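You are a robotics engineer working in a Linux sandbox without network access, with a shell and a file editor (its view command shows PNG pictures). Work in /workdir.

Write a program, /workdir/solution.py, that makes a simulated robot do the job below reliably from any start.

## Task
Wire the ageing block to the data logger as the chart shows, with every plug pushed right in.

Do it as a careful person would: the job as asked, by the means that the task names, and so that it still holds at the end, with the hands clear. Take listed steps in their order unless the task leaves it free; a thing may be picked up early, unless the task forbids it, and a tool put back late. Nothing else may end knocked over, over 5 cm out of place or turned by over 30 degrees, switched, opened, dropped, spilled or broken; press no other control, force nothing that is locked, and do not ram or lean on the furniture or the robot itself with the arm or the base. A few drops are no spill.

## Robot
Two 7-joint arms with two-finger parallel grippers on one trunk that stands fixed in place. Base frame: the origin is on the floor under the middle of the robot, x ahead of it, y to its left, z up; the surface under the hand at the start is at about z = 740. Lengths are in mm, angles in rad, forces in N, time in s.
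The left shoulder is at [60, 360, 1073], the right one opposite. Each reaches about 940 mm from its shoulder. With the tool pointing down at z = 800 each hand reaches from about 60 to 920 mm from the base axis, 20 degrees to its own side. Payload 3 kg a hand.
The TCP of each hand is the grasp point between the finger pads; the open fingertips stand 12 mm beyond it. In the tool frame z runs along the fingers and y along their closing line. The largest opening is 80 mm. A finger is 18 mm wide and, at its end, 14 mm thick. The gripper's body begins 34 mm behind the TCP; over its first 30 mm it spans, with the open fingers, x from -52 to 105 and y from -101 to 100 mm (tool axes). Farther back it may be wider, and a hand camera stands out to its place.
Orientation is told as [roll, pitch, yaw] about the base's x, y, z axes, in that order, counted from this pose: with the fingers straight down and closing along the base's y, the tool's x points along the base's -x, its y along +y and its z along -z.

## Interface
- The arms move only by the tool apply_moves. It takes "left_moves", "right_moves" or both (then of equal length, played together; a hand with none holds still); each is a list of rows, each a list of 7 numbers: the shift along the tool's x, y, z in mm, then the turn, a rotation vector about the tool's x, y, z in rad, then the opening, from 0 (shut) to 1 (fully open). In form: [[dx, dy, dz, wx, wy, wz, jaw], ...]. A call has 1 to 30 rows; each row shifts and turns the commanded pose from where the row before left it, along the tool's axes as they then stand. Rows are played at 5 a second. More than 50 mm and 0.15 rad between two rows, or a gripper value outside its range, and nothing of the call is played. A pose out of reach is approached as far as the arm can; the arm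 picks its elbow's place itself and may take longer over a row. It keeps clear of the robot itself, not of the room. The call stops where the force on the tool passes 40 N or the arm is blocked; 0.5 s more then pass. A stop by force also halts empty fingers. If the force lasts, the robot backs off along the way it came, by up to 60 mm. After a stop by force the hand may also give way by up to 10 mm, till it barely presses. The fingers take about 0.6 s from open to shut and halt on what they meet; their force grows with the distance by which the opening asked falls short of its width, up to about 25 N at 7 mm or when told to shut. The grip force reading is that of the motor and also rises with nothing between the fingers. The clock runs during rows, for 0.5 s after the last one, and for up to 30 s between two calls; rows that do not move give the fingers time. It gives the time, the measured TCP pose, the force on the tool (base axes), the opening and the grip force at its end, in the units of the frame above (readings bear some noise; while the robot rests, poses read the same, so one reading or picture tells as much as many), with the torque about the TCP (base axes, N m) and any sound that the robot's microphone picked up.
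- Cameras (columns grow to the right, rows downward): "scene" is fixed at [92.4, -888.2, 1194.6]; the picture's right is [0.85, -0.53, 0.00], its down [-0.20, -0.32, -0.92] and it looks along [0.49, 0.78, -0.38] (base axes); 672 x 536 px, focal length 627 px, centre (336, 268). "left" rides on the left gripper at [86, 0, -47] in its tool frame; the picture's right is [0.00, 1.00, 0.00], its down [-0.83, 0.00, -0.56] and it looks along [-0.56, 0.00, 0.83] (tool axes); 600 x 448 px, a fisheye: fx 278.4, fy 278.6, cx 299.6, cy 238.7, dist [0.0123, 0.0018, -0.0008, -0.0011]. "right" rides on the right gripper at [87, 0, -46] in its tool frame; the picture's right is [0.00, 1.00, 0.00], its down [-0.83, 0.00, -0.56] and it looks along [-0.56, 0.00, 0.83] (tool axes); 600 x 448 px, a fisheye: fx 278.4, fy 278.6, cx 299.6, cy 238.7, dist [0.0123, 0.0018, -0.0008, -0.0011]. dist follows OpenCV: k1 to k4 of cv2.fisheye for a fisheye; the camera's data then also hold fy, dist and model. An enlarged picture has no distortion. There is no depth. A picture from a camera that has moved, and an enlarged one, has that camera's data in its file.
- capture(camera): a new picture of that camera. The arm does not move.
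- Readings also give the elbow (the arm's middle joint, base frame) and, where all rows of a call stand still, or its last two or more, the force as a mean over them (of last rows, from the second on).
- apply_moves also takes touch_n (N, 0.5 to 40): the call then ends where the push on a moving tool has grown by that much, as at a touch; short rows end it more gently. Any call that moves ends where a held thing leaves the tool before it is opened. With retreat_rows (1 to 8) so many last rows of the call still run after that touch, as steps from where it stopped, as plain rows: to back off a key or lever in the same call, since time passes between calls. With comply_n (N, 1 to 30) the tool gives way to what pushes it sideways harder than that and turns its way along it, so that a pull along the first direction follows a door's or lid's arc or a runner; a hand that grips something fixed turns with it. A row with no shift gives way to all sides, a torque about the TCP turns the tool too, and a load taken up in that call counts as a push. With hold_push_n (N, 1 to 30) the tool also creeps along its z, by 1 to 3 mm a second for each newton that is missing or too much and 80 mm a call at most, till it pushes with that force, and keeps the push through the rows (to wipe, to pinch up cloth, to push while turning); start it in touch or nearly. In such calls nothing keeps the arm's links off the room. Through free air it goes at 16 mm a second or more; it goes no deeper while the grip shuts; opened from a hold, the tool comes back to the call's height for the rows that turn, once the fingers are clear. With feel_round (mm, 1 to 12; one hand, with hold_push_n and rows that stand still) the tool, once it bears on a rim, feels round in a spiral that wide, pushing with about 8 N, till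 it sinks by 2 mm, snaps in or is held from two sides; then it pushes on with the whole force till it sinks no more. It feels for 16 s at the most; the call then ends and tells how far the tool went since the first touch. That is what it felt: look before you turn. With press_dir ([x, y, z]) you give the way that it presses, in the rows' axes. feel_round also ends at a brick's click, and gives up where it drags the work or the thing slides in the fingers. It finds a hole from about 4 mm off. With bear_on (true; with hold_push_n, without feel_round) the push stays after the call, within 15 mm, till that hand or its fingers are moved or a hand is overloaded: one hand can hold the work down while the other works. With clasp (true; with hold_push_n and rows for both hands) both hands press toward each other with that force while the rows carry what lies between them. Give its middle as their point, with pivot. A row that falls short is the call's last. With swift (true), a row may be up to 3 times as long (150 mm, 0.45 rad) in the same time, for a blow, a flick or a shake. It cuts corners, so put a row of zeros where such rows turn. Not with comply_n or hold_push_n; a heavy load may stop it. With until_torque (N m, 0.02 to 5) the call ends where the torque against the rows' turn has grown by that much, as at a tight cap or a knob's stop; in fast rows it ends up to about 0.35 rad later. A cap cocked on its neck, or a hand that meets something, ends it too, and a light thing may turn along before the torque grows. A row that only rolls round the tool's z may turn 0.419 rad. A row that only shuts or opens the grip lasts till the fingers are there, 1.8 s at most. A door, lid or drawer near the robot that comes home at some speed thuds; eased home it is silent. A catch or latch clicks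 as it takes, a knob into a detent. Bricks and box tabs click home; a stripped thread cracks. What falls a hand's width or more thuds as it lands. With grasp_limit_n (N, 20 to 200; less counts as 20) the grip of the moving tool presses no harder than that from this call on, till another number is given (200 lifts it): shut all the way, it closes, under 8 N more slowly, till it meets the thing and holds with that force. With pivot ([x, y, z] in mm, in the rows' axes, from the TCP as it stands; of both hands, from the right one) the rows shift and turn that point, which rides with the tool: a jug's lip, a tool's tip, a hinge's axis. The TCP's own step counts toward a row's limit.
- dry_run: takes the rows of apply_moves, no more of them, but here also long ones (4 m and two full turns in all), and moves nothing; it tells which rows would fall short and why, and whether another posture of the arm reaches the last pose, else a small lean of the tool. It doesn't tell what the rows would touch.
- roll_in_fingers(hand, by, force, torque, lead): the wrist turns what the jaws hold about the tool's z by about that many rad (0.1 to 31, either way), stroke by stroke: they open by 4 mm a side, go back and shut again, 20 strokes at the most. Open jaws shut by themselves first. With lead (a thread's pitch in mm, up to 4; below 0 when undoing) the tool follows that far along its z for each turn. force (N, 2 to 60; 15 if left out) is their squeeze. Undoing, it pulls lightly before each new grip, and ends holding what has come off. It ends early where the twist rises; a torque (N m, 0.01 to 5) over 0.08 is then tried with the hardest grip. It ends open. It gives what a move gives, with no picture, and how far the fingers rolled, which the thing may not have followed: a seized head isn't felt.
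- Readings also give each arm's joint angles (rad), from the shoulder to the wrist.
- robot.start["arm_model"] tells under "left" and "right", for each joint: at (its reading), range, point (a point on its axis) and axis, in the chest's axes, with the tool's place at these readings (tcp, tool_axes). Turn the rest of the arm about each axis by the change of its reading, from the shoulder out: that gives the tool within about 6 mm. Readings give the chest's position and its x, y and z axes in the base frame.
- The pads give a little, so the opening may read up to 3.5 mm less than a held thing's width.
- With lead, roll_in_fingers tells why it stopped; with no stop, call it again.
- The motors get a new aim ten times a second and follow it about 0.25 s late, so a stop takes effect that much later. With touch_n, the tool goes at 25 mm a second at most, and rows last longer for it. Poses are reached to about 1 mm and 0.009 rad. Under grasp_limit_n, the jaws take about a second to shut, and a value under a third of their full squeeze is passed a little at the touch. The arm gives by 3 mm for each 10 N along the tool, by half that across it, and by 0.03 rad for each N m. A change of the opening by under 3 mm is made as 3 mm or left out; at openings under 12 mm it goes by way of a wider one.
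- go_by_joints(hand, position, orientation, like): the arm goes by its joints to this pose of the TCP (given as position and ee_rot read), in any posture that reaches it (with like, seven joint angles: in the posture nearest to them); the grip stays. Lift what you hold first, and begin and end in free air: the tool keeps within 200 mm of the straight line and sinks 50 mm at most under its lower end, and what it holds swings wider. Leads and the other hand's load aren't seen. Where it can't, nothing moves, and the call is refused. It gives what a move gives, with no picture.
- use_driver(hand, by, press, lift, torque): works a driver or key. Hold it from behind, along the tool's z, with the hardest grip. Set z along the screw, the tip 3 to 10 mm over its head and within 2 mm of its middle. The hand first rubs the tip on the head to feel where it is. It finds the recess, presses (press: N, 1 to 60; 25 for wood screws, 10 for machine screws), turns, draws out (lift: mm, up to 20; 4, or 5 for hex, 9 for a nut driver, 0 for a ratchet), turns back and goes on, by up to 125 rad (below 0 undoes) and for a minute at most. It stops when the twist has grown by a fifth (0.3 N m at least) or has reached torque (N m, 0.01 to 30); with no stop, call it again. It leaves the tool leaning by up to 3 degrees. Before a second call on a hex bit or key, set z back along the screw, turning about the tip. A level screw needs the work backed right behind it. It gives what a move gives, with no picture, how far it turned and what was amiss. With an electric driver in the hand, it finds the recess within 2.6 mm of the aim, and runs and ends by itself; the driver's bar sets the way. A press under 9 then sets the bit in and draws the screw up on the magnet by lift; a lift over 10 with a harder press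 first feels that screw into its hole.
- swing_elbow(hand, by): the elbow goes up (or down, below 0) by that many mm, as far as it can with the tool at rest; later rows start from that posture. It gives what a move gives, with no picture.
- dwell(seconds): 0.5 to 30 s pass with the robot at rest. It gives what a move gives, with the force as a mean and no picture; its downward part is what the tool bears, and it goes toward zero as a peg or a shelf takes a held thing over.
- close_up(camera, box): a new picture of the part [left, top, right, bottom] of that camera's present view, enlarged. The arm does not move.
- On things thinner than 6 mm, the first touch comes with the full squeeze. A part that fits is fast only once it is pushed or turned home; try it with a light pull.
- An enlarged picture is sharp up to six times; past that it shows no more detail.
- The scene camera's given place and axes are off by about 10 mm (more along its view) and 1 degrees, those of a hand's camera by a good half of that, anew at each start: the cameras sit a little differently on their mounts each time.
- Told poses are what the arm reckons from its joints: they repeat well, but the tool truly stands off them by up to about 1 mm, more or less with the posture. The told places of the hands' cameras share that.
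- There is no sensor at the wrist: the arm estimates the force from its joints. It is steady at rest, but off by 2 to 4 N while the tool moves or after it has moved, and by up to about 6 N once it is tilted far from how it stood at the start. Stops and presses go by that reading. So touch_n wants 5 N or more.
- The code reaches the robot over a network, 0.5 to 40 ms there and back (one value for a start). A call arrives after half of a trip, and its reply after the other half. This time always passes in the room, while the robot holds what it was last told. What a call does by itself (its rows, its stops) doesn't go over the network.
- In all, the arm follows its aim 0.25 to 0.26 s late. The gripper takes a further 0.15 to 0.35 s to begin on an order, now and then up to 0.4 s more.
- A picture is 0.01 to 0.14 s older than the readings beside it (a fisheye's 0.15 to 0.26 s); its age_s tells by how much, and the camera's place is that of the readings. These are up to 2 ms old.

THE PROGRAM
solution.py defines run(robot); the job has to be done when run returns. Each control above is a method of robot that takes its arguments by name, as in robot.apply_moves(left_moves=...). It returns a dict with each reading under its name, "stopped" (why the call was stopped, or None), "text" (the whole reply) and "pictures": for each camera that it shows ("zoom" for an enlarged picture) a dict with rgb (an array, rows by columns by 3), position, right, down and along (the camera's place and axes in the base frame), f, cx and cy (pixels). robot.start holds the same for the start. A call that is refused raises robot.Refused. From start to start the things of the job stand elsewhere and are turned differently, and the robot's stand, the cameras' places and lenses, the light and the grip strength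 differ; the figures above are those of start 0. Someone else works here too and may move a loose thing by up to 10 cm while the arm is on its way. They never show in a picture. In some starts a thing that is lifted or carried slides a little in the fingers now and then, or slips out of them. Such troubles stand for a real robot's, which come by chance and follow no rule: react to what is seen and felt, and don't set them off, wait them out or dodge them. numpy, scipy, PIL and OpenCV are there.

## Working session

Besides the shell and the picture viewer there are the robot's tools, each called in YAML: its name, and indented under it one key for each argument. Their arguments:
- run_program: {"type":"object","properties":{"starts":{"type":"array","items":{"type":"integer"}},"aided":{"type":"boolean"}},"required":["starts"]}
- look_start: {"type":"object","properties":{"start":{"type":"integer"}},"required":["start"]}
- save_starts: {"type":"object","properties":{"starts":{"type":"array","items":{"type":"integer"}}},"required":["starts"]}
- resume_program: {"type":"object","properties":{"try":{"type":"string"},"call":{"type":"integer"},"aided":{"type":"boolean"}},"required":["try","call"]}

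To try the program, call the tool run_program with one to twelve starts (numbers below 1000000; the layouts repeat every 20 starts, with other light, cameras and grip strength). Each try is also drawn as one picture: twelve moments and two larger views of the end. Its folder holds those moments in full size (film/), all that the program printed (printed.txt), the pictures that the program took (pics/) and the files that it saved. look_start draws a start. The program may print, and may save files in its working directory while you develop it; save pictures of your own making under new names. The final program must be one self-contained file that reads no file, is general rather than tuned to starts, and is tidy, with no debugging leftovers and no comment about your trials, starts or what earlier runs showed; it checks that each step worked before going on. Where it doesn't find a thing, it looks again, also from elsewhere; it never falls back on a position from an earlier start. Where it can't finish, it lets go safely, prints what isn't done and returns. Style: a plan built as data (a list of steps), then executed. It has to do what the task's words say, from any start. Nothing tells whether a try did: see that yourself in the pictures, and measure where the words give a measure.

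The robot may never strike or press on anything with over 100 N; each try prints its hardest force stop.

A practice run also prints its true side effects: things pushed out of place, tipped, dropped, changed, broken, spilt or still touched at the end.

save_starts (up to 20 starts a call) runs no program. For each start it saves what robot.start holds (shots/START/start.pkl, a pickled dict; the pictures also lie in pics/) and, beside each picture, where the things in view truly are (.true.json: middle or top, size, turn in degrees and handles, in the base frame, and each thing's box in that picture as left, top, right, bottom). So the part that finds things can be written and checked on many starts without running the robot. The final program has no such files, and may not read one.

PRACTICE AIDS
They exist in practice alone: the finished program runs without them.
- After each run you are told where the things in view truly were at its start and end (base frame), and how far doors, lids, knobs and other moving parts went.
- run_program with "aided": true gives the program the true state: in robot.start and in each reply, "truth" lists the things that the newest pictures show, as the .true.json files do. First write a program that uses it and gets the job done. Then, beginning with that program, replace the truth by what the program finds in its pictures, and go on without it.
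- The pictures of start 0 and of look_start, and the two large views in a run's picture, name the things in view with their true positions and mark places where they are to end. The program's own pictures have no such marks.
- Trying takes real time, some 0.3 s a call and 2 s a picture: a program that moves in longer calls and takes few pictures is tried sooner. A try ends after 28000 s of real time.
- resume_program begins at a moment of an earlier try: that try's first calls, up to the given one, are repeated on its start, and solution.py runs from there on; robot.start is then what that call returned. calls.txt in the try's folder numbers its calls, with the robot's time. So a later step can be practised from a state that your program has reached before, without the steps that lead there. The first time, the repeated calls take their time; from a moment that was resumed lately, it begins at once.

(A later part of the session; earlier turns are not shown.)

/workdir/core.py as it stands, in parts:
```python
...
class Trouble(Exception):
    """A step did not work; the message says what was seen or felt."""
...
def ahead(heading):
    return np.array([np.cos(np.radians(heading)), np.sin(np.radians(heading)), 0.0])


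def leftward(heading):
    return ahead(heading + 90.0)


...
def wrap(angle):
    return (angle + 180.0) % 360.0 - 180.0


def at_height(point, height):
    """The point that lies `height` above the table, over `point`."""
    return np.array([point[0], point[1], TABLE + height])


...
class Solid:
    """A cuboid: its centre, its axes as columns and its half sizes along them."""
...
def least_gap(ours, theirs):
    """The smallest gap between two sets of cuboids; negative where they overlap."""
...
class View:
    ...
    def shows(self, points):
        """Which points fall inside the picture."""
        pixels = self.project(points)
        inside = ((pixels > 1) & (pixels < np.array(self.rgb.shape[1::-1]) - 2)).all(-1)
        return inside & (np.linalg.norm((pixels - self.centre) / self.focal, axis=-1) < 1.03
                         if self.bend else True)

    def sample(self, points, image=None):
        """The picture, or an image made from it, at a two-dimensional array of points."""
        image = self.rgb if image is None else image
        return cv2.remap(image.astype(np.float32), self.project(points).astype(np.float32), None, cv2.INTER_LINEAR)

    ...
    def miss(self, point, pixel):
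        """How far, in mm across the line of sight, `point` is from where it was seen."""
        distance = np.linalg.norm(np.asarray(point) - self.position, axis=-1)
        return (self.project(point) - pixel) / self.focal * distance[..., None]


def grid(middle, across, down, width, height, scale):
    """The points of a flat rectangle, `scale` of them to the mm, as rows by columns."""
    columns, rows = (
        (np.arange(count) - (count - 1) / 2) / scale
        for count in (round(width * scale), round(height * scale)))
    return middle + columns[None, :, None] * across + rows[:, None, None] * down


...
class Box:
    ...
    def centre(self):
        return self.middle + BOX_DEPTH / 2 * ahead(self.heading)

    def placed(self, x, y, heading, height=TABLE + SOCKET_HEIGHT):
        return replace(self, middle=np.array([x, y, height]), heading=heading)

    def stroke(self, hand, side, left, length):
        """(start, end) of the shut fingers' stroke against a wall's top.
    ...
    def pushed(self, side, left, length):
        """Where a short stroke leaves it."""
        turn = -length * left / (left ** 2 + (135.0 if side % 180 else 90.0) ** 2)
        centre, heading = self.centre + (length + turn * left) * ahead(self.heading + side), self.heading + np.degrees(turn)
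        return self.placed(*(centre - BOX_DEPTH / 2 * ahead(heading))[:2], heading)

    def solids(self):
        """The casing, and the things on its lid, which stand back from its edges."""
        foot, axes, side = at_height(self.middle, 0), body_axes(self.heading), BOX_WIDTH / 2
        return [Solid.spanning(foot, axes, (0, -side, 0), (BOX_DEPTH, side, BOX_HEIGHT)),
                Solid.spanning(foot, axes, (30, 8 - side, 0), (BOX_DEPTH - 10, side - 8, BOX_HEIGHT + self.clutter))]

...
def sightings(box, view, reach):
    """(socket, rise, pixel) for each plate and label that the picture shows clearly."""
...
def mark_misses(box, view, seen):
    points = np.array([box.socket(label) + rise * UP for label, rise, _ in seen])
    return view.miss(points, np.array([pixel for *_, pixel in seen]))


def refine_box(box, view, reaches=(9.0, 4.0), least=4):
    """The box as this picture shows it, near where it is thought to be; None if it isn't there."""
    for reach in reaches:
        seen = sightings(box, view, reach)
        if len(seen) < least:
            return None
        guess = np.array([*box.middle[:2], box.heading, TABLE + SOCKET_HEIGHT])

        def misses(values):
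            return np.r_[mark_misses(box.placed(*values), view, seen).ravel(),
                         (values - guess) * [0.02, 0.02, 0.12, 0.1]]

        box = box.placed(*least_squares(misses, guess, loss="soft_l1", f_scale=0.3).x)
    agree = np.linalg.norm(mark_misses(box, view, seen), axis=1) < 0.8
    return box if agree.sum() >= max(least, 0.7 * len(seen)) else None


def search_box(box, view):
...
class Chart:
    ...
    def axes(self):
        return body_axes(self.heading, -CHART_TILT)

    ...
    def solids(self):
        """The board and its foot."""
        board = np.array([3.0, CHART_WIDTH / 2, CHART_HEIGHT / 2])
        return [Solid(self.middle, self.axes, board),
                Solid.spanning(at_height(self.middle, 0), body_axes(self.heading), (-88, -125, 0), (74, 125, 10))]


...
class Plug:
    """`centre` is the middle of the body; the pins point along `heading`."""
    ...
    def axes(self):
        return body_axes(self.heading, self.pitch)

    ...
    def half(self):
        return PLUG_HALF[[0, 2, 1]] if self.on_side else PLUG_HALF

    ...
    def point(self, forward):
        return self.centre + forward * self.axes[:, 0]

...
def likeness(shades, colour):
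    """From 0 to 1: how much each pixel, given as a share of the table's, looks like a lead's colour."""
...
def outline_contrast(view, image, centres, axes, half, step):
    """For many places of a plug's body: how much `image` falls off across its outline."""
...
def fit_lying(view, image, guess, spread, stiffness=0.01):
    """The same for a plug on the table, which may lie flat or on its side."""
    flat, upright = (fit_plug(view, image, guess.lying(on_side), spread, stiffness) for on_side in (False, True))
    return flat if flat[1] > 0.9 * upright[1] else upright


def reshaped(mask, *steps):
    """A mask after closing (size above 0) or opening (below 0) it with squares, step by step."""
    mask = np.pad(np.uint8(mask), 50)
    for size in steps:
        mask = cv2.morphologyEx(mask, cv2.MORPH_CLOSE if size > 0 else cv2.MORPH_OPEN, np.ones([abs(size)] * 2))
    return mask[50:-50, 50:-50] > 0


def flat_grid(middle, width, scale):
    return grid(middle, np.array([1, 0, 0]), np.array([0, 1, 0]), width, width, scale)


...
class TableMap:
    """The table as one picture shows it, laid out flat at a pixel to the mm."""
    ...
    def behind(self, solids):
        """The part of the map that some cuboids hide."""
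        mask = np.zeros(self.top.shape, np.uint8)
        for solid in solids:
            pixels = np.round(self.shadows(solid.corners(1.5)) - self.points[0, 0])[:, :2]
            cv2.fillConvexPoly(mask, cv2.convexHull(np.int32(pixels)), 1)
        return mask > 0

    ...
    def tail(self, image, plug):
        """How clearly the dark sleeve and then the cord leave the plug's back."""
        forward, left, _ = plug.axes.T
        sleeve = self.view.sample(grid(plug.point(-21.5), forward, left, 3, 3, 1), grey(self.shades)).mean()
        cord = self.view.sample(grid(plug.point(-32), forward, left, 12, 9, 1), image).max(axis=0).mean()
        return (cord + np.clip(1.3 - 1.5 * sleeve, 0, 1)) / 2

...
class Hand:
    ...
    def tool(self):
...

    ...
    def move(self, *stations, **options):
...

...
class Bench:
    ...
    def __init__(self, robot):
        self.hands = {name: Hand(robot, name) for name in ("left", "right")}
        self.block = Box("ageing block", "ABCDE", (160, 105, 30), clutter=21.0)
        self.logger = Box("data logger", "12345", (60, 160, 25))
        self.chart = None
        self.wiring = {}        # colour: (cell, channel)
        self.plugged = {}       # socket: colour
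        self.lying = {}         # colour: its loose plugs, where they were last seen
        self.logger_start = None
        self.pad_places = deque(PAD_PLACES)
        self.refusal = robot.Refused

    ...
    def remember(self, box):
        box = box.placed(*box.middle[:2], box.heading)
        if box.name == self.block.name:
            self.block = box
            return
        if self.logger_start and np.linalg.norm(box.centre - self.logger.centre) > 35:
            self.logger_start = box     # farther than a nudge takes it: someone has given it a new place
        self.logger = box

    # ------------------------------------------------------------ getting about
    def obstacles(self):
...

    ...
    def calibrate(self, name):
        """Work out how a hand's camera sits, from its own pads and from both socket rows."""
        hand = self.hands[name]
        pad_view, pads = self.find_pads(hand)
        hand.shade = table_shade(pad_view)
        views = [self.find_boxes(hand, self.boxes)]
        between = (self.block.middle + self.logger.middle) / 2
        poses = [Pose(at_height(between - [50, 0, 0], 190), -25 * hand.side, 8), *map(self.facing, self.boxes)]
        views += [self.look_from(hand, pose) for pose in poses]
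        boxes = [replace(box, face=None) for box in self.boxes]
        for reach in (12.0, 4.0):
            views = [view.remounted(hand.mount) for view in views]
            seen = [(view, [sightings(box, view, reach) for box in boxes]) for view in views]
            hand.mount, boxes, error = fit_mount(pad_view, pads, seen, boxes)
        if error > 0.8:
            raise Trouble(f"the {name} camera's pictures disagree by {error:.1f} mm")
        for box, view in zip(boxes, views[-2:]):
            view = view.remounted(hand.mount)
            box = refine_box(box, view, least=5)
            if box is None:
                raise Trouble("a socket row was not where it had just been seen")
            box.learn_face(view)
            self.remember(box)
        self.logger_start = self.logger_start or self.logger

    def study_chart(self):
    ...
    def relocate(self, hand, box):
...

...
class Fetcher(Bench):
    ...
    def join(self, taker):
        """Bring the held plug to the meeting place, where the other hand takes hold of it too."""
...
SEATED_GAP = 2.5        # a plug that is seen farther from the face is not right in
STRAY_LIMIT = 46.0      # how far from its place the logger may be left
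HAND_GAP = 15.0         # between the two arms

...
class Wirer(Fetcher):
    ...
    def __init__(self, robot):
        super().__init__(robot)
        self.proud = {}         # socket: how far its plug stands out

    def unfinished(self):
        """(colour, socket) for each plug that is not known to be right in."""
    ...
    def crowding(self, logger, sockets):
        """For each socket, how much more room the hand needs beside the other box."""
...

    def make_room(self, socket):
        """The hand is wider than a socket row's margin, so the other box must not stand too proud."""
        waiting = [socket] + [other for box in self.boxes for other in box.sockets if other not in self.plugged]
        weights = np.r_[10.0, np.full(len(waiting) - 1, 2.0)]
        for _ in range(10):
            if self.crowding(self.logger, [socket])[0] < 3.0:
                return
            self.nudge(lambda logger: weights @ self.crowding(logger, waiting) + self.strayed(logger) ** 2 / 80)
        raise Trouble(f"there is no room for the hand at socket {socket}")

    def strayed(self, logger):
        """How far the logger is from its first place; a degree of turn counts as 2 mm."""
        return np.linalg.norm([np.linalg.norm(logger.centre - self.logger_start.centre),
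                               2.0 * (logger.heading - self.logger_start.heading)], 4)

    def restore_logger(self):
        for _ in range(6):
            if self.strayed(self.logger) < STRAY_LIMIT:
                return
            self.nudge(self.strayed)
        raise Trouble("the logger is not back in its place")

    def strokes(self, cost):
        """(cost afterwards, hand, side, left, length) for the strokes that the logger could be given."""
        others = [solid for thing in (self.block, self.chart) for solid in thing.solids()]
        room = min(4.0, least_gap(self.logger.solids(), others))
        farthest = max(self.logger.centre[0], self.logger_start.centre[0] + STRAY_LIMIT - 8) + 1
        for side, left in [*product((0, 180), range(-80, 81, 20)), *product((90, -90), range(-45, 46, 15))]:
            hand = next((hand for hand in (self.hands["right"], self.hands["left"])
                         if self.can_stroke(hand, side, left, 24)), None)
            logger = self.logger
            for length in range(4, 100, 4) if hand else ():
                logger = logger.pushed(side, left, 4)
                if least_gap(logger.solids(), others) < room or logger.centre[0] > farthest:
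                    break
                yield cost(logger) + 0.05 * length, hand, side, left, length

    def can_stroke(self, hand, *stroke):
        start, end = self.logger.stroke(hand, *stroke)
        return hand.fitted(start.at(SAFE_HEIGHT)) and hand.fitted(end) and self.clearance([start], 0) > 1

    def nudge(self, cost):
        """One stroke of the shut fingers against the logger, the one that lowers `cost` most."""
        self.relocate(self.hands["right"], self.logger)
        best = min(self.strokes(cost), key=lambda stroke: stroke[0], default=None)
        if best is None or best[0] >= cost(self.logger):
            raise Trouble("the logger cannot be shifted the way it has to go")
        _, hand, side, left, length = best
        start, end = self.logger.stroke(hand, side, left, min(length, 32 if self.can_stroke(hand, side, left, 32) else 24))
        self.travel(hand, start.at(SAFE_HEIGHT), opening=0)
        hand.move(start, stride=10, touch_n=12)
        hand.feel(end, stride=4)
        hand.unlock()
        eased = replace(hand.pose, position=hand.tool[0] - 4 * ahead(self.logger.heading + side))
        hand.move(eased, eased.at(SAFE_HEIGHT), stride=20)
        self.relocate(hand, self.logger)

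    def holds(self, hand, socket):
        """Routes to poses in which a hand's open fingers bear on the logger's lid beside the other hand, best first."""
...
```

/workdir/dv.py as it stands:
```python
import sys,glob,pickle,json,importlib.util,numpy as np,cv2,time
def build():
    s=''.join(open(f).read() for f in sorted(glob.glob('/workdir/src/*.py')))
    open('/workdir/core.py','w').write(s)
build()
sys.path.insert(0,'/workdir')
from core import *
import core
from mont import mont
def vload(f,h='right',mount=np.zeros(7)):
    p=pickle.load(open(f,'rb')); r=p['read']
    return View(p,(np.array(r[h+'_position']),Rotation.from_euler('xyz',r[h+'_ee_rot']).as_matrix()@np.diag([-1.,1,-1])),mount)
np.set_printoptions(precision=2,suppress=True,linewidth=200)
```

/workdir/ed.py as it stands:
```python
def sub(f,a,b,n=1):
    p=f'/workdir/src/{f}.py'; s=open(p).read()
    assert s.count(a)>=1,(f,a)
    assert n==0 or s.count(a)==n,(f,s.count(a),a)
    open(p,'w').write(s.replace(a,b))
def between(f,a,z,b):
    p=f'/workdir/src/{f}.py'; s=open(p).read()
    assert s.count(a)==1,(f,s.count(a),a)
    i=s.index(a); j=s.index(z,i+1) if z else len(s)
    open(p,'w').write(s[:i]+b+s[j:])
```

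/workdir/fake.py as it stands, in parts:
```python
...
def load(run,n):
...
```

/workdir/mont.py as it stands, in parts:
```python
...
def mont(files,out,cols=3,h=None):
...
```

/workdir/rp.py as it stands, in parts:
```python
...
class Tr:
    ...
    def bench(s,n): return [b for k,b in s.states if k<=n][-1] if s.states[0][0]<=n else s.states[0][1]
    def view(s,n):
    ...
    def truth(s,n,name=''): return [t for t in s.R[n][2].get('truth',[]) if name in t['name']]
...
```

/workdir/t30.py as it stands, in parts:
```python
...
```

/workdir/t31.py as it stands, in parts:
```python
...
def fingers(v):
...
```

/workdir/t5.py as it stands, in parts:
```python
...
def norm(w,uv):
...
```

```bash
cd /workdir; python t34.py; cat t38.py t40.py; python t30.py 038_start69 0 999 | cut -c1-100 | head -70; grep "> stroke" runs/038_start{69,75,77}/log.txt | cut -c6-130
```

```text
0 blk [594.  48.] 1 log [ 642. -179.] -11 crowd [26. 26.  0.  0.] gap front 23 least 20 foot 64 True
1 blk [747.  49.] 1 log [ 686. -187.] -3 crowd [ 0.  0. 21. 26.] gap front 26 least 29 foot 170 True
2 blk [678.  97.] 9 log [ 669. -148.] -4 crowd [ 0.  0. 13. 17.] gap front 36 least 37 foot 69 True
3 blk [630. 108.] -4 log [ 642. -127.] -14 crowd [26. 24.  0.  0.] gap front 28 least 26 foot 65 True
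4 blk [598.  95.] 10 log [ 628. -134.] -5 crowd [19. 15.  0.  0.] gap front 28 least 24 foot 74 True
5 blk [633. 155.] -3 log [610. -88.] -5 crowd [0. 0. 0. 0.] gap front 34 least 34 foot 125 True
6 blk [669. 142.] 6 log [723. -99.] 4 crowd [17. 12.  0.  0.] gap front 36 least 35 foot 34 True
7 blk [669. 156.] -1 log [673. -87.] -6 crowd [14. 12.  0.  0.] gap front 34 least 33 foot 87 True
8 blk [750. 137.] 13 log [ 727. -103.] 2 crowd [ 0.  0. 26. 26.] gap front 23 least 31 foot 126 True
9 blk [691.  89.] 6 log [ 676. -139.] 1 crowd [ 0.  0. 16. 17.] gap front 17 least 18 foot 45 True
10 blk [580.  51.] -4 log [ 564. -183.] -2 crowd [0. 0. 0. 0.] gap front 24 least 21 foot 62 True
11 blk [710.  98.] -2 log [ 767. -140.] -2 crowd [26. 20.  0.  0.] gap front 26 least 26 foot 118 True
12 blk [561.  50.] 6 log [ 604. -190.] -3 crowd [21. 18.  0.  0.] gap front 36 least 34 foot 18 True
13 blk [720.  -9.] -2 log [ 697. -242.] -4 crowd [0. 0. 3. 4.] gap front 24 least 24 foot 118 True
14 blk [574.  55.] -8 log [ 581. -191.] -6 crowd [18. 13.  0.  0.] gap front 32 least 30 foot 51 True
15 blk [704.  34.] 13 log [ 670. -198.] 1 crowd [ 0.  0. 26. 26.] gap front 13 least 23 foot 158 True
16 blk [542. 138.] 5 log [522. -91.] -3 crowd [ 0.  0. 15. 17.] gap front 19 least 20 foot 128 True
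17 blk [743. 207.] 2 log [693. -20.] -8 crowd [ 0.  0. 20. 23.] gap front 19 least 23 foot 104 True
18 blk [493.  88.] 3 log [ 555. -144.] -2 crowd [26. 26.  0.  0.] gap front 26 least 25 foot 89 True
19 blk [617.  51.] -7 log [ 585. -190.] 0 crowd [0. 0. 7. 7.] gap front 32 least 20 foot 81 True
"""all candidates with features"""
from rp import *
import os
from multiprocessing import Pool
from t31 import fingers
def cands(self,colour):
        image = likeness(self.shades, colour)
        flat = likeness(self.flat, colour)
        patch = reshaped((flat > 0.5) & self.top, 5)
        for _ in range(6):
            _, deepest, _, (column, row) = cv2.minMaxLoc(cv2.distanceTransform(np.uint8(patch), cv2.DIST_L2, 5))
            if deepest < 5.5: break
            guess = Plug(colour, at_height(self.points[row, column], PLUG_HEIGHT / 2), 0.0)
            plug, contrast = fit_lying(self.view, image, guess, (9, 9, 0, 62, 0), stiffness=0.0)
            ends = [self.tail(image, replace(plug, heading=plug.heading + turn)) for turn in (0, 180)]
            p=replace(plug, heading=wrap(plug.heading + 180 * np.argmax(ends))); v=self.view
            body, near, far = (self.behind([Solid(plug.centre, plug.axes, plug.half + [margin, margin, 0])]) for margin in (0, 2, 9))
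            ring = far & ~near & ~self.hidden
            f,l,u=p.axes.T; G=grid(p.centre+p.half[2]*u,f,l,2*p.half[0]-5,2*p.half[1]-4,1); top=v.sample(G,image)
            yield p,dict(con=contrast,con2=outline_contrast(v,image,p.centre[None],p.axes[None],p.half,2.2)[0],tail=max(ends),tail2=min(ends),
               vis=ring.sum()/(far&~near).sum(),top=self.top[ring].mean() if ring.any() else 0,ring=flat[ring].mean()/flat[body].mean() if ring.any() else 1,mean=top.mean(),p10=np.percentile(top,10),deep=deepest,side=p.on_side)
            patch &= ~self.behind([Solid(place.centre, place.axes, place.half) for place in (guess, plug)])
def job(run):
    out=[]; miss=[]
    try: T=Tr(run); T.states[0]
    except Exception: return out,miss
    N=[int(l.split()[0][1:]) for l in open(f'runs/{run}/log.txt') if 'map_round capture' in l]
    if len(N)>30: N=N[::len(N)//30+1]
    for n in N:
        try: v,h=T.view(n); b=T.bench(n)
        except Exception as e: continue
        t=T.truth(n,'data logger')
        if t: hd=t[0]['yaw']+90; b.logger=b.logger.placed(*(np.array(t[0]['centre'])-60*ahead(hd))[:2],hd)
        t=TableMap(v,h.shade,b.obstacles()+fingers(v),380)
        for c in sys.argv[1].split(','):
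            tr=[np.array(x['centre']) for x in T.truth(n,c+' plug')]; P=list(cands(t,c))
            for p,F in P:
                e=min([np.linalg.norm(q-p.point(4)) for q in tr],default=99)
                out.append(dict(F,run=run,n=n,c=c,err=e,dist=np.linalg.norm((p.centre-v.position)[:2]),x=p.centre[0],y=p.centre[1],h=p.heading))
            for q in tr:
                if q[2]<760 and np.linalg.norm((q-v.position)[:2])<200 and not t.at(t.hidden,q) and not any(np.linalg.norm(q-p.point(4))<10 for p,_ in P): miss.append((run,n,c,*q))
    return out,miss
if __name__=='__main__':
    runs=[r for r in sorted(os.listdir('runs')) if r[:3] in sys.argv[2].split(',')]
    with Pool(2) as P: O=P.map(job,runs)
    pickle.dump((sum([o[0] for o in O],[]),sum([o[1] for o in O],[])),open('det.pkl','wb'))
from rp import *
R,M=pickle.load(open('det.pkl','rb'))
R=[r for r in R if r['dist']<270 and not 6<=r['err']<=14]
def old(r): return r['con']>.15 and r['tail']>.5 and r['vis']>.5 and r['top']>.7 and r['ring']<.6
def mk(c2,fill,ring,tail): return lambda r:r['con2']>c2 and r['tail']>tail and r['vis']>.5 and r['top']>.7 and r['ring']<ring and r['p10']>fill*r['mean']
def cnt(f,c): return [sum(bool(f(r)) for r in R if r['c']==c and (r['err']<6)==ok) for ok in(1,0)]
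print('all',cnt(lambda r:1,'black'),'old',cnt(old,'black'))
for a in product((.25,.3),(.6,.7,.75),(.6,.7),(.5,.65)): print(a,cnt(mk(*a),'black'),cnt(mk(*a),'blue'),cnt(mk(*a),'green'))
f=mk(.28,.7,.68,.5)
sel=[(r['run'],r['n'],(r['x'],r['y']),r['h'],f"{int(r['err']<6)} c{r['con2']:.2f} t{r['tail']:.1f} p{r['p10']/r['mean']:.2f} r{r['ring']:.2f}") for r in R if r['c']=='black' and bool(f(r))!=(r['err']<6)][:24]+[(m[0],m[1],m[3:5],None,'miss '+m[0][-2:]) for m in M]
ims=[];Ts={}
for run,n,p,hd,txt in sel[:40]:
    T=Ts.get(run) or Ts.setdefault(run,Tr(run)); v,h=T.view(n)
    im=np.uint8(v.sample(flat_grid(at_height(p,6),130,1.5)))[...,::-1].copy(); im=gam(im)
    for r in R:
        if r['run']==run and r['n']==n and r['c']=='black':
            c=np.array([r['x']-p[0],r['y']-p[1]])*1.5+97; cv2.arrowedLine(im,np.int32(c),np.int32(c+25*ahead(r['h'])[:2]),(0,255,0) if f(r) else (0,0,255),1)
    cv2.putText(im,txt,(1,12),0,.42,(0,255,255),1); ims.append(im)
mont(ims,'v/m.png',8)
   logger 8 (736.0, -138.0, 1.0)
12 == ('calibrate', 'right') t 22.2
24 == ('study_chart',) t 48.6
26 !! chart: A-red-2, B-yellow-1, C-green-4, D-blue-5, E-black-3
26 == ('survey_leads',) t 51.4
35 == ('connect', 'green', 'C') t 69.9
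46 > offer C 1.0
56 == ('connect', 'green', '4') t 112.4
67 > offer 4 1.0
81 == ('connect', 'blue', 'D') t 161.4
81 > nudge
   logger 89 (761.0, -139.0, 2.0)
101 > offer D 1.0
111 == ('connect', 'blue', '5') t 214.5
144 > offer 5 1.0
158 == ('connect', 'red', '2') t 295.3
168 > offer 2 1.0
186 > offer 2 1.0
   logger 189 (764.0, -139.0, 1.0)
193 > offer 2 -2.0
   logger 196 (767.0, -138.0, -1.0)
202 == ('connect', 'red', 'A') t 392.1
   logger 205 (770.0, -138.0, -2.0)
208 > pull left (([ 646.6, -195.3,  755.5]), -6, 20) (([ 646.6, -195.3,  766. ]), -6, 20) (([ 518. 
226 > pull left (([ 618.6, -156.8,  755.5]), -27, 20) (([ 618.6, -156.8,  766. ]), -27, 20) (([ 490
245 > pull left (([ 577.3, -216.9,  753.5]), -39, 0) (([ 577.3, -216.9,  766. ]), -39, 0) (([ 546.1
269 > offer A 1.0
278 == ('connect', 'black', '3') t 528.7
289 > offer 3 1.0
298 == ('connect', 'black', 'E') t 561.1
   logger 301 (772.0, -139.0, -1.0)
308 > offer E 1.0
317 == ('connect', 'yellow', 'B') t 598.2
328 > offer B 1.0
337 == ('connect', 'yellow', '1') t 634.3
337 > nudge
   logger 346 (772.0, -165.0, 0.0)
346 > nudge
   logger 354 (771.0, -134.0, 1.0)
354 > nudge
   logger 362 (771.0, -123.0, 1.0)
362 > nudge
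364 !! connect yellow 1: the logger cannot be shifted the way it has to go
370 > nudge
372 !! connect yellow 1: the logger cannot be shifted the way it has to go
377 > nudge
379 !! connect yellow 1: the logger cannot be shifted the way it has to go
384 !! FAILED ('connect', 'yellow', '1')
384 == ('restore_logger',) t 727.1
384 == ('inspect',) t 727.1
391 == ('connect', 'yellow', '1') t 745.3
391 > nudge
393 !! connect yellow 1: the logger cannot be shifted the way it has to go
398 > nudge
400 !! connect yellow 1: the logger cannot be shifted the way it has to go
405 > nudge
407 !! connect yellow 1: the logger cannot be shifted the way it has to go
412 !! FAILED ('connect', 'yellow', '1')
412 == ('restore_logger',) t 772.4
412 == ('inspect',) t 772.4
418 == ('connect', 'yellow', '1') t 786.1
418 > nudge
420 !! connect yellow 1: the logger cannot be shifted the way it has to go
425 > nudge
427 !! connect yellow 1: the logger cannot be shifted the way it has to go
432 > nudge
434 !! connect yellow 1: the logger cannot be shifted the way it has to go
439 !! FAILED ('connect', 'yellow', '1')
439 == ('restore_logger',) t 814.2
439 == ('inspect',) t 814.2
038_start69/log.txt:  > stroke right 0 0 24 from [ 738.5 -137.7] 1.38 crowd [ 0.   0.  15.7 16.8]
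038_start69/log.txt:  > stroke right -90 -15 44 from [ 774.2 -139.4] -0.9 crowd [11.7  6.9  0.   0. ]
038_start69/log.txt:  > stroke right 90 -15 44 from [ 773.7 -165.7] 0.52 crowd [3.7 0.  0.  0. ]
038_start69/log.txt:  > stroke right 90 -15 12 from [ 773.5 -135.1] 1.03 crowd [5.  1.6 0.  0. ]
038_start75/log.txt:  > stroke right -90 -45 76 from [ 731.  -196.7] 1.42 crowd [ 0.   0.  25.7 25.7]
038_start75/log.txt:  > stroke right -90 -45 44 from [ 735.  -223.3] 4.98 crowd [ 0.   0.   5.6 25.7]
038_start75/log.txt:  > stroke right -90 -30 52 from [ 736.  -212.8] 8.69 crowd [ 0.   0.  12.8 25.7]
038_start75/log.txt:  > stroke right -90 -30 52 from [ 736.1 -212.8] 8.6 crowd [ 0.   0.  12.8 25.7]
038_start75/log.txt:  > stroke right -90 -45 16 from [ 744.  -251.3] 7.72 crowd [ 0.   0.   0.  14.3]
038_start77/log.txt:  > stroke right 0 0 40 from [751.8 -27.3] -7.83 crowd [ 0.   0.  21.5 23.9]
038_start77/log.txt:  > stroke right 0 0 12 from [778.8 -31.2] -8.41 crowd [ 0.   0.   9.6 14.3]
038_start77/log.txt:  > stroke left -90 -45 64 from [790.4 -33.3] -8.17 crowd [1.4 0.  0.  6.2]
038_start77/log.txt:  > stroke right 90 45 8 from [792.1 -61.2] -5.18 crowd [0.  0.  0.  4.6]
038_start77/log.txt:  > stroke right 90 0 8 from [793.1 -55.2] -6.02 crowd [0.  0.  0.  0.8]
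038_start77/log.txt:  > stroke right 90 0 8 from [795.2 -50.4] -5.86 crowd [0. 0. 0. 0.]
038_start77/log.txt:  > stroke right 90 -15 8 from [797.  -43.1] -5.93 crowd [1.8 0.  0.  0. ]
```

```bash
cd /workdir; cat > p1.py <<'E'
from ed import *
# labels must agree when the face is known
sub('b_boxes','''    agree = np.linalg.norm(mark_misses(box, view, seen), axis=1) < 0.8
    return box if agree.sum() >= max(least, 0.7 * len(seen)) else None
''','''    agree = np.linalg.norm(mark_misses(box, view, seen), axis=1) < 0.8
    labels = sum(agrees and rise > 0 for agrees, (_, rise, _) in zip(agree, seen))  # plates all look alike
    return box if agree.sum() >= max(least, 0.7 * len(seen)) and (box.face is None or labels >= 2) else None
''')
sub('f_bench','''        if box.name == self.block.name:
            self.block = box
            return
        if self.logger_start and np.linalg.norm(box.centre - self.logger.centre) > 35:
            self.logger_start = box     # farther than a nudge takes it: someone has given it a new place
        self.logger = box
''','''        if box.name == self.block.name:
            self.block = box
        else:
            self.logger = box
''')
sub('f_bench','''        self.logger_start = None
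''','')
sub('f_bench','''        self.logger_start = self.logger_start or self.logger
''','')
E
python p1.py; cat > t42.py <<'E'
"""how many labels agree in real sightings of a box"""
from rp import *
import os,collections
from multiprocessing import Pool
def job(run):
    T=Tr(run); out=[]
    for l in open(f'runs/{run}/log.txt'):
        if ' capture' in l and any(k in l for k in('sight','relocate','gaps')):
            n=int(l.split()[0][1:]); v,h=T.view(n); b=T.bench(n)
            for box in b.boxes:
                t=T.truth(n,box.name)
                if not t: continue
                hd=t[0]['yaw']+90; box=box.placed(*(np.array(t[0]['centre'])-60*ahead(hd))[:2],hd)
                if np.abs((box.middle-v.tool[0])@leftward(hd))>110: continue
                s=sightings(box,v,5.0); 
                sh=[sightings(box.placed(*(box.middle+k*40*leftward(hd))[:2],hd),v,9.0) for k in(-1,1)]
                out.append((l.split()[1].split('/')[1],box.name[:4],sum(r>0 for _,r,_ in s),sum(r==0 for _,r,_ in s),max(sum(r>0 for _,r,_ in q) for q in sh)))
    return out
if __name__=='__main__':
    with Pool(2) as P: O=sum(P.map(job,[r for r in sorted(os.listdir('runs')) if r[:3]=='038']),[])
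    for k in sorted({o[:2] for o in O}):
        print(k,'labels',sorted(collections.Counter(o[2] for o in O if o[:2]==k).items()),'false labels',sorted(collections.Counter(o[4] for o in O if o[:2]==k).items()))
E
time python t42.py
```

```text
('gaps', 'agei') labels [(5, 20)] false labels [(0, 20)]
('gaps', 'data') labels [(5, 19)] false labels [(0, 7), (1, 12)]
('relocate', 'data') labels [(5, 154)] false labels [(0, 55), (1, 99)]
('sight', 'agei') labels [(4, 56), (5, 7)] false labels [(0, 59), (1, 4)]
('sight', 'data') labels [(4, 46), (5, 23)] false labels [(0, 19), (1, 50)]
real	0m16.672s
user	0m27.294s
sys	0m2.270s
```

```bash
cd /workdir; cat > p2.py <<'E'
from ed import *
sub('b_boxes','labels >= 2','labels >= 3')
sub('h_wiring','''        self.proud = {}         # socket: how far its plug stands out
''','''        self.proud = {}         # socket: how far its plug stands out
        self.logger_start = None    # where it stood when a hand first went to it
''')
between('h_wiring','    def make_room(self, socket):','    def can_stroke(','''    def make_room(self, socket):
        """The hand is wider than a socket row's margin, so the other box must not stand too proud."""
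        waiting = [socket] + [other for box in self.boxes for other in box.sockets if other not in self.plugged]
        weights = np.r_[10.0, np.full(len(waiting) - 1, 2.0)]

        def cost(logger):
            return weights @ self.crowding(logger, waiting) + self.strayed(logger) ** 2 / 80

        for allowed in np.linspace(3.0, MOST_CROWDING, 10):
            if self.crowding(self.logger, [socket])[0] < allowed or not self.nudge(cost):
                break
        if self.crowding(self.logger, [socket])[0] > MOST_CROWDING:
            raise Trouble(f"there is no room for the hand at socket {socket}")

    def strayed(self, logger):
        """How far the logger is from its first place; a degree of turn counts as 2 mm."""
        start = self.logger_start or self.logger
        return np.linalg.norm([np.linalg.norm(logger.centre - start.centre), 2.0 * (logger.heading - start.heading)], 4)

    def restore_logger(self):
        for _ in range(6):
            if self.strayed(self.logger) < STRAY_LIMIT - 7 or not self.nudge(self.strayed):
                break
        if self.strayed(self.logger) > STRAY_LIMIT:
            raise Trouble("the logger is not back in its place")

    def strokes(self, cost):
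        """(cost afterwards, hand, side, left, length) for the strokes that the logger could be given.

        None of them takes it so near the block that the fingers no longer get in between, or far toward the chart.
        """
        def room(logger):
            return np.array([least_gap(logger.solids(), self.block.solids()), least_gap(logger.solids(), self.chart.solids()),
                             self.logger_start.centre[0] - logger.centre[0]])

        for side, left in [*product((0, 180), range(-80, 81, 20)), *product((90, -90), range(-45, 46, 15))]:
            hand = next((hand for hand in (self.hands["right"], self.hands["left"])
                         if self.can_stroke(hand, side, left, 24)), None)
            logger = self.logger
            least = np.minimum(room(logger) - 1, [26.0 if side == 90 else 4.0, 4.0, -PUSH_LIMIT])
            for length in range(4, 100, 4) if hand else ():
                logger = logger.pushed(side, left, 4)
                if (room(logger) < least).any():
                    break
                yield cost(logger) + 0.05 * length, hand, side, left, length

''')
between('h_wiring','    def nudge(self, cost):','        _, hand, side, left, length = best','''    def nudge(self, cost):
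        """One stroke of the shut fingers against the logger, the one that lowers `cost` most; tells whether any does."""
        self.relocate(self.hands["right"], self.logger)
        self.logger_start = self.logger_start or self.logger
        best = min(self.strokes(cost), key=lambda stroke: stroke[0], default=None)
        if best is None or best[0] > cost(self.logger) - 1:
            return False
''')
sub('h_wiring','''        hand.move(eased, eased.at(SAFE_HEIGHT), stride=20)
        self.relocate(hand, self.logger)
''','''        hand.move(eased, eased.at(SAFE_HEIGHT), stride=20)
        self.relocate(hand, self.logger)
        return True
''')
sub('h_wiring','''STRAY_LIMIT = 46.0      # how far from its place the logger may be left
''','''STRAY_LIMIT = 47.0      # how far from its place the logger may be left
PUSH_LIMIT = 32.0       # and how far it may be pushed away from the robot
MOST_CROWDING = 6.5
''')
E
python p2.py; cat > t35.py <<'E'
from t34 import *
from multiprocessing import Pool
def sim(i,order,seed=0):
    b=bench(i); out=[]; rn=np.random.default_rng(seed*20+i)
    def nudge(cost):
        best=min(b.strokes(cost),key=lambda s:s[0],default=None)
        if best is None or best[0]>cost(b.logger)-1: out.append('-'); return False
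        _,hand,side,left,length=best; g=rn.uniform(.7,1.15) if seed else 1; e=rn.normal()*12*bool(seed)
        for _ in range(min(length,32)//4): b.logger=b.logger.pushed(side,left+e,4*g)
        out.append({0:'F',180:'H',90:'R',-90:'G'}[side]+'l'*(hand.name=='left')+f'{left}/{min(length,32)}'); return True
    b.nudge=nudge; worst=0
    for s in order:
        try: b.make_room(s)
        except Trouble as t: out.append('!'+s)
        c=b.crowding(b.logger,[s])[0]; worst=max(worst,c)
        if len(out) and out[-1][-1]!=')' and not out[-1][0]=='!': out[-1]+=f'({s}:{b.strayed(b.logger):.0f},{c:.0f})'
        b.plugged[s]='red'
        if seed and s in '12345' and rn.random()<.35:
            l=b.logger.pushed(0,(3-int(s))*40,rn.uniform(0,10))
            if least_gap(l.solids(),b.chart.solids())>0: b.logger=l
    try: b.restore_logger()
    except Trouble: out.append('!rest')
    return ' '.join(out)+f' => {b.strayed(b.logger):.0f}',b.strayed(b.logger),worst
def job(a): return sim(a[0],['C42AD53EB1','C4D5B12A3E','C4D52A3EB1'][a[1]%3],a[1])
if __name__=='__main__':
    J=list(product(range(20),range(9)))
    with Pool(2) as P: O=P.map(job,J)
    for j,(o,s,w) in zip(J,O):
        if '!' in o or o.count('/')>6 or w>4.5 or s>42: print(*j,o)
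    print(len(O),np.mean([o[0].count('/') for o in O]),'fails',sum('!' in o[0] for o in O))
E
time python t35.py
```

```text
9 2 F0/28(D:27,0) G0/32(1:51,1) R-15/28 - => 42
17 6 F20/28(D:30,0) Gl-30/32 G-45/32 F80/16(E:67,0) G-45/8(1:72,0) H40/32 R-45/32 => 31
17 8 F20/32 F60/8(D:31,0) Gl-45/20(1:44,2) - => 46
180 2.061111111111111 fails 0
real	1m20.221s
user	2m29.994s
sys	0m0.158s
```

View /workdir/v/m.png

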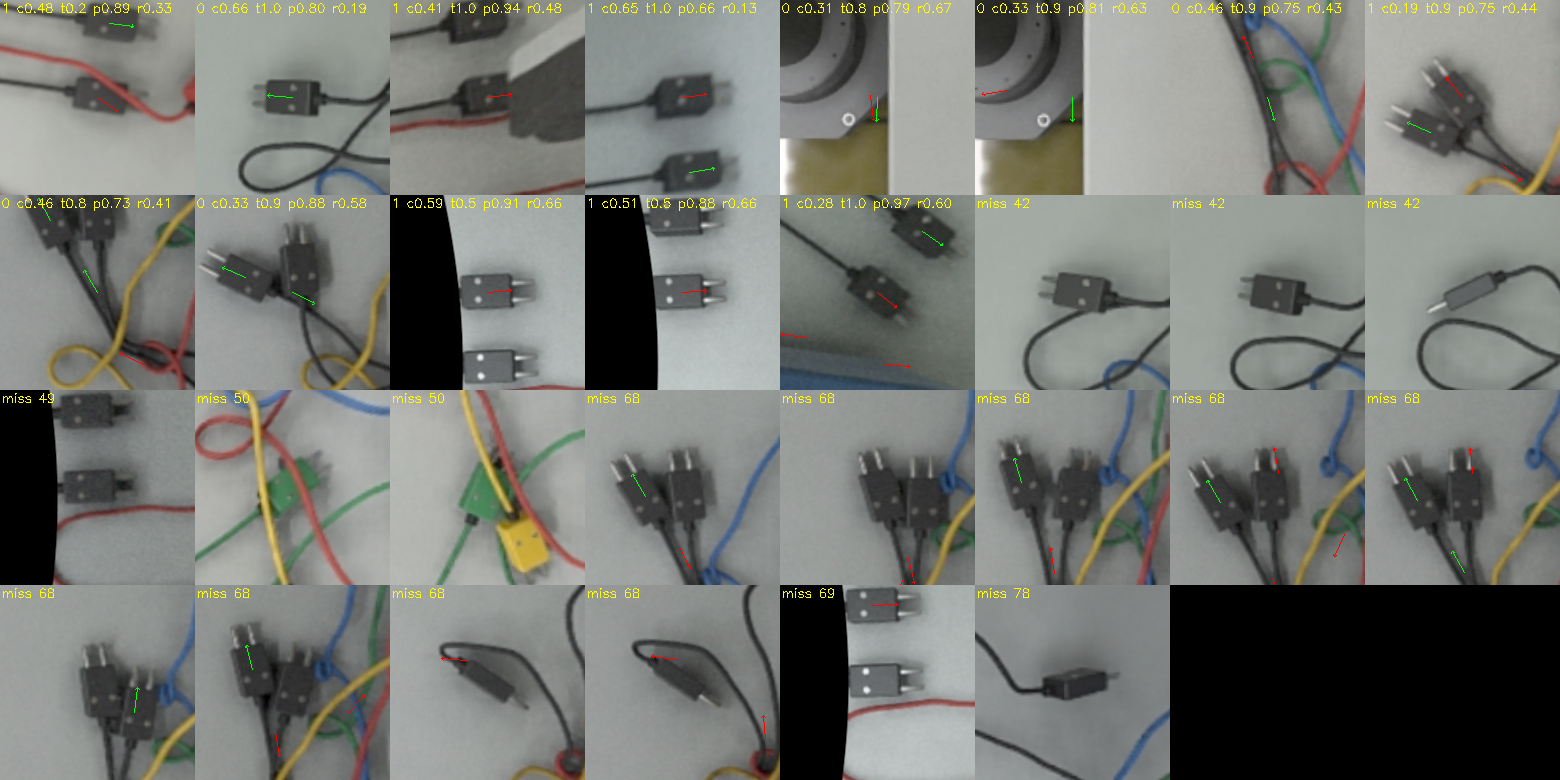

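```bash
cd /workdir; cat > t43.py <<'E'
"""all candidates with features, blob seeding"""
from rp import *
import os
from multiprocessing import Pool
from t31 import fingers
def cands(self,colour):
        image = likeness(self.shades, colour)
        flat = likeness(self.flat, colour)
        thick = reshaped((flat > 0.45) & self.top, 5, -9)
        blobs = (cv2.blur(flat, (13, 13)) - cv2.blur(flat, (41, 41))) * thick
        for k in range(8):
            _, deepest, _, (column, row) = cv2.minMaxLoc(blobs)
            if deepest < 0.12: break
            guess = Plug(colour, at_height(self.points[row, column], PLUG_HEIGHT / 2), 0.0)
            plug, contrast = fit_lying(self.view, image, guess, (8, 8, 0, 62, 0), stiffness=0.0)
            ends = [self.tail(image, replace(plug, heading=plug.heading + turn)) for turn in (0, 180)]
            p=replace(plug, heading=wrap(plug.heading + 180 * np.argmax(ends))); v=self.view
            body, near, far = (self.behind([Solid(plug.centre, plug.axes, plug.half + [margin, margin, 0])]) for margin in (0, 2, 9))
            ring = far & ~near & ~self.hidden
            f,l,u=p.axes.T; G=grid(p.centre+p.half[2]*u,f,l,2*p.half[0]-5,2*p.half[1]-4,1); top=v.sample(G,image)
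            nose=v.sample(grid(p.point(36),f,l,10,16,1),image)
            nose2=v.sample(grid(p.point(27),f,l,10,2*p.half[1],1),image)
            yield p,dict(con=contrast,con2=outline_contrast(v,image,p.centre[None],p.axes[None],p.half,2.2)[0],tail=max(ends),tail2=min(ends),k=k,nose=nose.max(0).min()/top.mean(),nose2=nose2.mean()/top.mean(),
               vis=ring.sum()/(far&~near).sum(),top=self.top[ring].mean() if ring.any() else 0,ring=flat[ring].mean()/flat[body].mean() if ring.any() else 1,mean=top.mean(),p10=np.percentile(top,10),deep=deepest,side=p.on_side)
            blobs[near] = 0
            cv2.circle(blobs, (column, row), 9, 0, -1)
def job(run):
    out=[]; miss=[]
    try: T=Tr(run); T.states[0]
    except Exception: return out,miss
    N=[int(l.split()[0][1:]) for l in open(f'runs/{run}/log.txt') if 'map_round capture' in l]
    if len(N)>30: N=N[::len(N)//30+1]
    for n in N:
        try: v,h=T.view(n); b=T.bench(n)
        except Exception as e: continue
        t=T.truth(n,'data logger')
        if t: hd=t[0]['yaw']+90; b.logger=b.logger.placed(*(np.array(t[0]['centre'])-60*ahead(hd))[:2],hd)
        t=TableMap(v,h.shade,b.obstacles()+fingers(v),380)
        for c in sys.argv[1].split(','):
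            TT=T.truth(n,c+' plug'); tr=[np.array(x['centre']) for x in TT]; P=list(cands(t,c))
            for p,F in P:
                E=[np.linalg.norm(q-p.point(4)) for q in tr]; e=min(E,default=99); j=int(np.argmin(E)) if E else -1
                out.append(dict(F,run=run,n=n,c=c,err=e,j=j,dh=abs(wrap(TT[j]['yaw']+90-p.heading)) if E else 0,dist=np.linalg.norm((p.centre-v.position)[:2]),x=p.centre[0],y=p.centre[1],h=p.heading))
            for j,q in enumerate(tr):
                if q[2]<760 and np.linalg.norm((q-v.position)[:2])<240 and not t.at(t.hidden,q) and v.shows(q+np.array([[30,0,0],[-30,0,0],[0,30,0],[0,-30,0]])).all(): miss.append((run,n,c,*q,j))
    return out,miss
if __name__=='__main__':
    runs=[r for r in sorted(os.listdir('runs')) if r[:3] in sys.argv[2].split(',')]
    with Pool(2) as P: O=P.map(job,runs)
    pickle.dump((sum([o[0] for o in O],[]),sum([o[1] for o in O],[])),open('det2.pkl','wb'))
E
time python t43.py black,blue,green,red,yellow 034,035,038
cat > t44.py <<'E'
from rp import *
R,M=pickle.load(open('det2.pkl','rb'))
R=[r for r in R if r['dist']<270]
for r in R: r['fill']=r['p10']/max(r['mean'],1e-3)
K='con2 tail vis top ring fill deep k nose nose2 side'.split()
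if __name__=='__main__':
 for c in('black','blue','green','red','yellow'):
  have={(r['run'],r['n'],r['j']) for r in R if r['c']==c and r['err']<6}
  print(c,'true',sum(m[2]==c for m in M),'no cand',sum(m[2]==c and (m[0],m[1],m[-1]) not in have for m in M))
  for ok in(1,0):
    A=np.array([[r[k] for k in K] for r in R if r['c']==c and (r['err']<6 if ok else r['err']>10 and r['con2']>.2 and r['tail']>.5 and r['top']>.7 and r['vis']>.5)],float)
    print(c,ok,len(A),K if c=='black' else ''); 
    if len(A): print(np.percentile(A,[1,5,50,95,99] if ok and c=='black' else [1,99] if ok else [10,50,90],axis=0))
E
python t44.py
```

```text
black true 253 no cand 22
black 1 484 ['con2', 'tail', 'vis', 'top', 'ring', 'fill', 'deep', 'k', 'nose', 'nose2', 'side']
[[0.29 0.5  0.56 1.   0.12 0.7  0.14 0.   0.   0.16 0.  ]
 [0.34 0.89 1.   1.   0.16 0.79 0.17 0.   0.   0.26 0.  ]
 [0.52 0.98 1.   1.   0.31 0.91 0.35 1.   0.12 0.45 0.  ]
 [0.61 1.   1.   1.   0.51 0.98 0.46 5.85 0.4  0.63 0.  ]
 [0.64 1.   1.   1.   0.6  0.99 0.49 7.   0.8  0.76 1.  ]]
black 0 335 ['con2', 'tail', 'vis', 'top', 'ring', 'fill', 'deep', 'k', 'nose', 'nose2', 'side']
[[0.22 0.59 0.51 0.99 0.4  0.09 0.17 0.   0.03 0.11 0.  ]
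 [0.28 0.77 1.   1.   0.64 0.63 0.26 3.   0.69 0.67 1.  ]
 [0.39 0.97 1.   1.   0.88 0.95 0.42 6.   1.7  1.   1.  ]]
blue true 229 no cand 2
blue 1 241 
[[0.51 0.59 0.71 1.   0.02 0.75 0.48 0.   0.   0.   0.  ]
 [0.91 0.92 1.   1.   0.19 0.99 0.63 1.   0.05 0.1  1.  ]]
blue 0 15 
[[ 0.26  0.51  0.83  1.    0.26  0.    0.35  0.    0.04  0.1   0.  ]
 [ 0.32  0.55  1.    1.    0.4   0.    0.38  0.    4.25  1.31  1.  ]
 [ 0.37  0.63  1.    1.    0.46  0.08  0.48  0.   10.33  4.31  1.  ]]
green true 150 no cand 9
green 1 154 
[[0.43 0.53 0.8  0.93 0.02 0.   0.43 0.   0.   0.   0.  ]
 [0.97 0.95 1.   1.   0.12 1.01 0.68 1.   0.05 0.05 0.  ]]
green 0 13 
[[ 0.26  0.55  0.7   1.    0.19  0.    0.35  0.    0.    0.01  0.  ]
 [ 0.33  0.63  1.    1.    0.27  0.    0.4   0.    0.04  0.18  0.  ]
 [ 0.46  0.71  1.    1.    0.45  0.09  0.44  0.8  18.67  3.49  1.  ]]
red true 218 no cand 5
red 1 224 
[[0.56 0.7  0.7  1.   0.02 0.77 0.51 0.   0.   0.   0.  ]
 [0.97 0.97 1.   1.   0.05 1.01 0.62 1.   0.02 0.06 0.  ]]
red 0 13 
[[0.3  0.51 1.   1.   0.18 0.   0.37 0.   0.   0.   0.  ]
 [0.36 0.66 1.   1.   0.23 0.   0.42 0.   0.05 0.02 0.  ]
 [0.48 0.78 1.   1.   0.39 0.78 0.46 1.   3.23 0.98 0.  ]]
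yellow true 233 no cand 1
yellow 1 255 
[[0.43 0.64 0.93 1.   0.02 0.27 0.39 0.   0.   0.   0.  ]
 [0.9  0.9  1.   1.   0.1  0.98 0.62 1.   0.02 0.11 0.  ]]
yellow 0 12 
[[0.31 0.53 1.   1.   0.19 0.   0.35 0.   0.54 0.23 0.  ]
 [0.33 0.66 1.   1.   0.28 0.02 0.39 0.   2.08 0.87 0.  ]
 [0.47 0.81 1.   1.   0.47 0.18 0.48 0.9  3.56 1.21 1.  ]]/workdir/t43.py:24: RuntimeWarning: invalid value encountered in scalar divide
  vis=ring.sum()/(far&~near).sum(),top=self.top[ring].mean() if ring.any() else 0,ring=flat[ring].mean()/flat[body].mean() if ring.any() else 1,mean=top.mean(),p10=np.percentile(top,10),deep=deepest,side=p.on_side)
/workdir/t43.py:24: RuntimeWarning: invalid value encountered in scalar divide
  vis=ring.sum()/(far&~near).sum(),top=self.top[ring].mean() if ring.any() else 0,ring=flat[ring].mean()/flat[body].mean() if ring.any() else 1,mean=top.mean(),p10=np.percentile(top,10),deep=deepest,side=p.on_side)

real	6m35.905s
user	12m17.490s
sys	0m11.215s
```

```bash
cd /workdir; cat > t45.py <<'E'
from t44 import *
R=[r for r in R if not 6<=r['err']<=10]
def mk(c2,fill,ring,nose,tail=.5): return lambda r:r['con2']>c2 and r['tail']>tail and r['vis']>.5 and r['top']>.7 and r['ring']<ring and r['fill']>fill and r['nose']<nose
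def cnt(f,c): return [sum(bool(f(r)) for r in R if r['c']==c and (r['err']<6)==ok) for ok in(1,0)]
print('all',cnt(lambda r:1,'black'))
for a in product((.25,.3),(.6,.7),(.6,.7),(.6,.8,99)): print(a,*[cnt(mk(*a),c) for c in COLOURS])
f=mk(.27,.68,.65,.7)
sel=[(r['run'],r['n'],(r['x'],r['y']),r['h'],f"{int(r['err']<6)} c{r['con2']:.2f} t{r['tail']:.1f} p{r['fill']:.2f} n{r['nose']:.2f}") for r in R if r['c']=='black' and f(r) and r['err']>6][:18]
have={(r['run'],r['n'],r['j']) for r in R if r['c']=='black' and r['err']<6}
sel+=[(m[0],m[1],m[3:5],None,'miss '+m[0][-2:]) for m in M if m[2]=='black' and (m[0],m[1],m[-1]) not in have]
ims=[];Ts={}
for run,n,p,hd,txt in sel[:40]:
    T=Ts.get(run) or Ts.setdefault(run,Tr(run)); v,h=T.view(n)
    im=np.uint8(v.sample(flat_grid(at_height(p,6),130,1.5)))[...,::-1].copy(); im=gam(im)
    for r in R:
        if r['run']==run and r['n']==n and r['c']=='black':
            c=np.array([r['x']-p[0],r['y']-p[1]])*1.5+97; cv2.arrowedLine(im,np.int32(c),np.int32(c+25*ahead(r['h'])[:2]),(0,255,0) if f(r) else (0,0,255),1)
    cv2.putText(im,txt,(1,12),0,.42,(0,255,255),1); ims.append(im)
mont(ims,'v/m.png',8)
E
python t45.py
```

```text
all [484, 1106]
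(0.25, 0.6, 0.6, 0.6) [222, 3] [251, 1] [143, 0] [240, 0] [466, 13]
(0.25, 0.6, 0.6, 0.8) [222, 3] [251, 1] [143, 0] [240, 1] [468, 16]
(0.25, 0.6, 0.6, 99) [222, 3] [251, 1] [143, 0] [240, 1] [472, 32]
(0.25, 0.6, 0.7, 0.6) [222, 3] [251, 1] [143, 0] [240, 0] [468, 22]
(0.25, 0.6, 0.7, 0.8) [222, 3] [251, 1] [143, 0] [240, 1] [470, 27]
(0.25, 0.6, 0.7, 99) [222, 3] [251, 1] [143, 0] [240, 1] [474, 52]
(0.25, 0.7, 0.6, 0.6) [222, 3] [251, 1] [141, 0] [240, 0] [461, 10]
(0.25, 0.7, 0.6, 0.8) [222, 3] [251, 1] [141, 0] [240, 1] [463, 11]
(0.25, 0.7, 0.6, 99) [222, 3] [251, 1] [141, 0] [240, 1] [467, 24]
(0.25, 0.7, 0.7, 0.6) [222, 3] [251, 1] [141, 0] [240, 0] [463, 16]
(0.25, 0.7, 0.7, 0.8) [222, 3] [251, 1] [141, 0] [240, 1] [465, 18]
(0.25, 0.7, 0.7, 99) [222, 3] [251, 1] [141, 0] [240, 1] [469, 37]
(0.3, 0.6, 0.6, 0.6) [222, 3] [251, 1] [143, 0] [240, 0] [463, 12]
(0.3, 0.6, 0.6, 0.8) [222, 3] [251, 1] [143, 0] [240, 1] [465, 13]
(0.3, 0.6, 0.6, 99) [222, 3] [251, 1] [143, 0] [240, 1] [469, 25]
(0.3, 0.6, 0.7, 0.6) [222, 3] [251, 1] [143, 0] [240, 0] [463, 17]
(0.3, 0.6, 0.7, 0.8) [222, 3] [251, 1] [143, 0] [240, 1] [465, 19]
(0.3, 0.6, 0.7, 99) [222, 3] [251, 1] [143, 0] [240, 1] [469, 34]
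(0.3, 0.7, 0.6, 0.6) [222, 3] [251, 1] [141, 0] [240, 0] [458, 10]
(0.3, 0.7, 0.6, 0.8) [222, 3] [251, 1] [141, 0] [240, 1] [460, 11]
(0.3, 0.7, 0.6, 99) [222, 3] [251, 1] [141, 0] [240, 1] [464, 20]
(0.3, 0.7, 0.7, 0.6) [222, 3] [251, 1] [141, 0] [240, 0] [458, 15]
(0.3, 0.7, 0.7, 0.8) [222, 3] [251, 1] [141, 0] [240, 1] [460, 16]
(0.3, 0.7, 0.7, 99) [222, 3] [251, 1] [141, 0] [240, 1] [464, 28]
```

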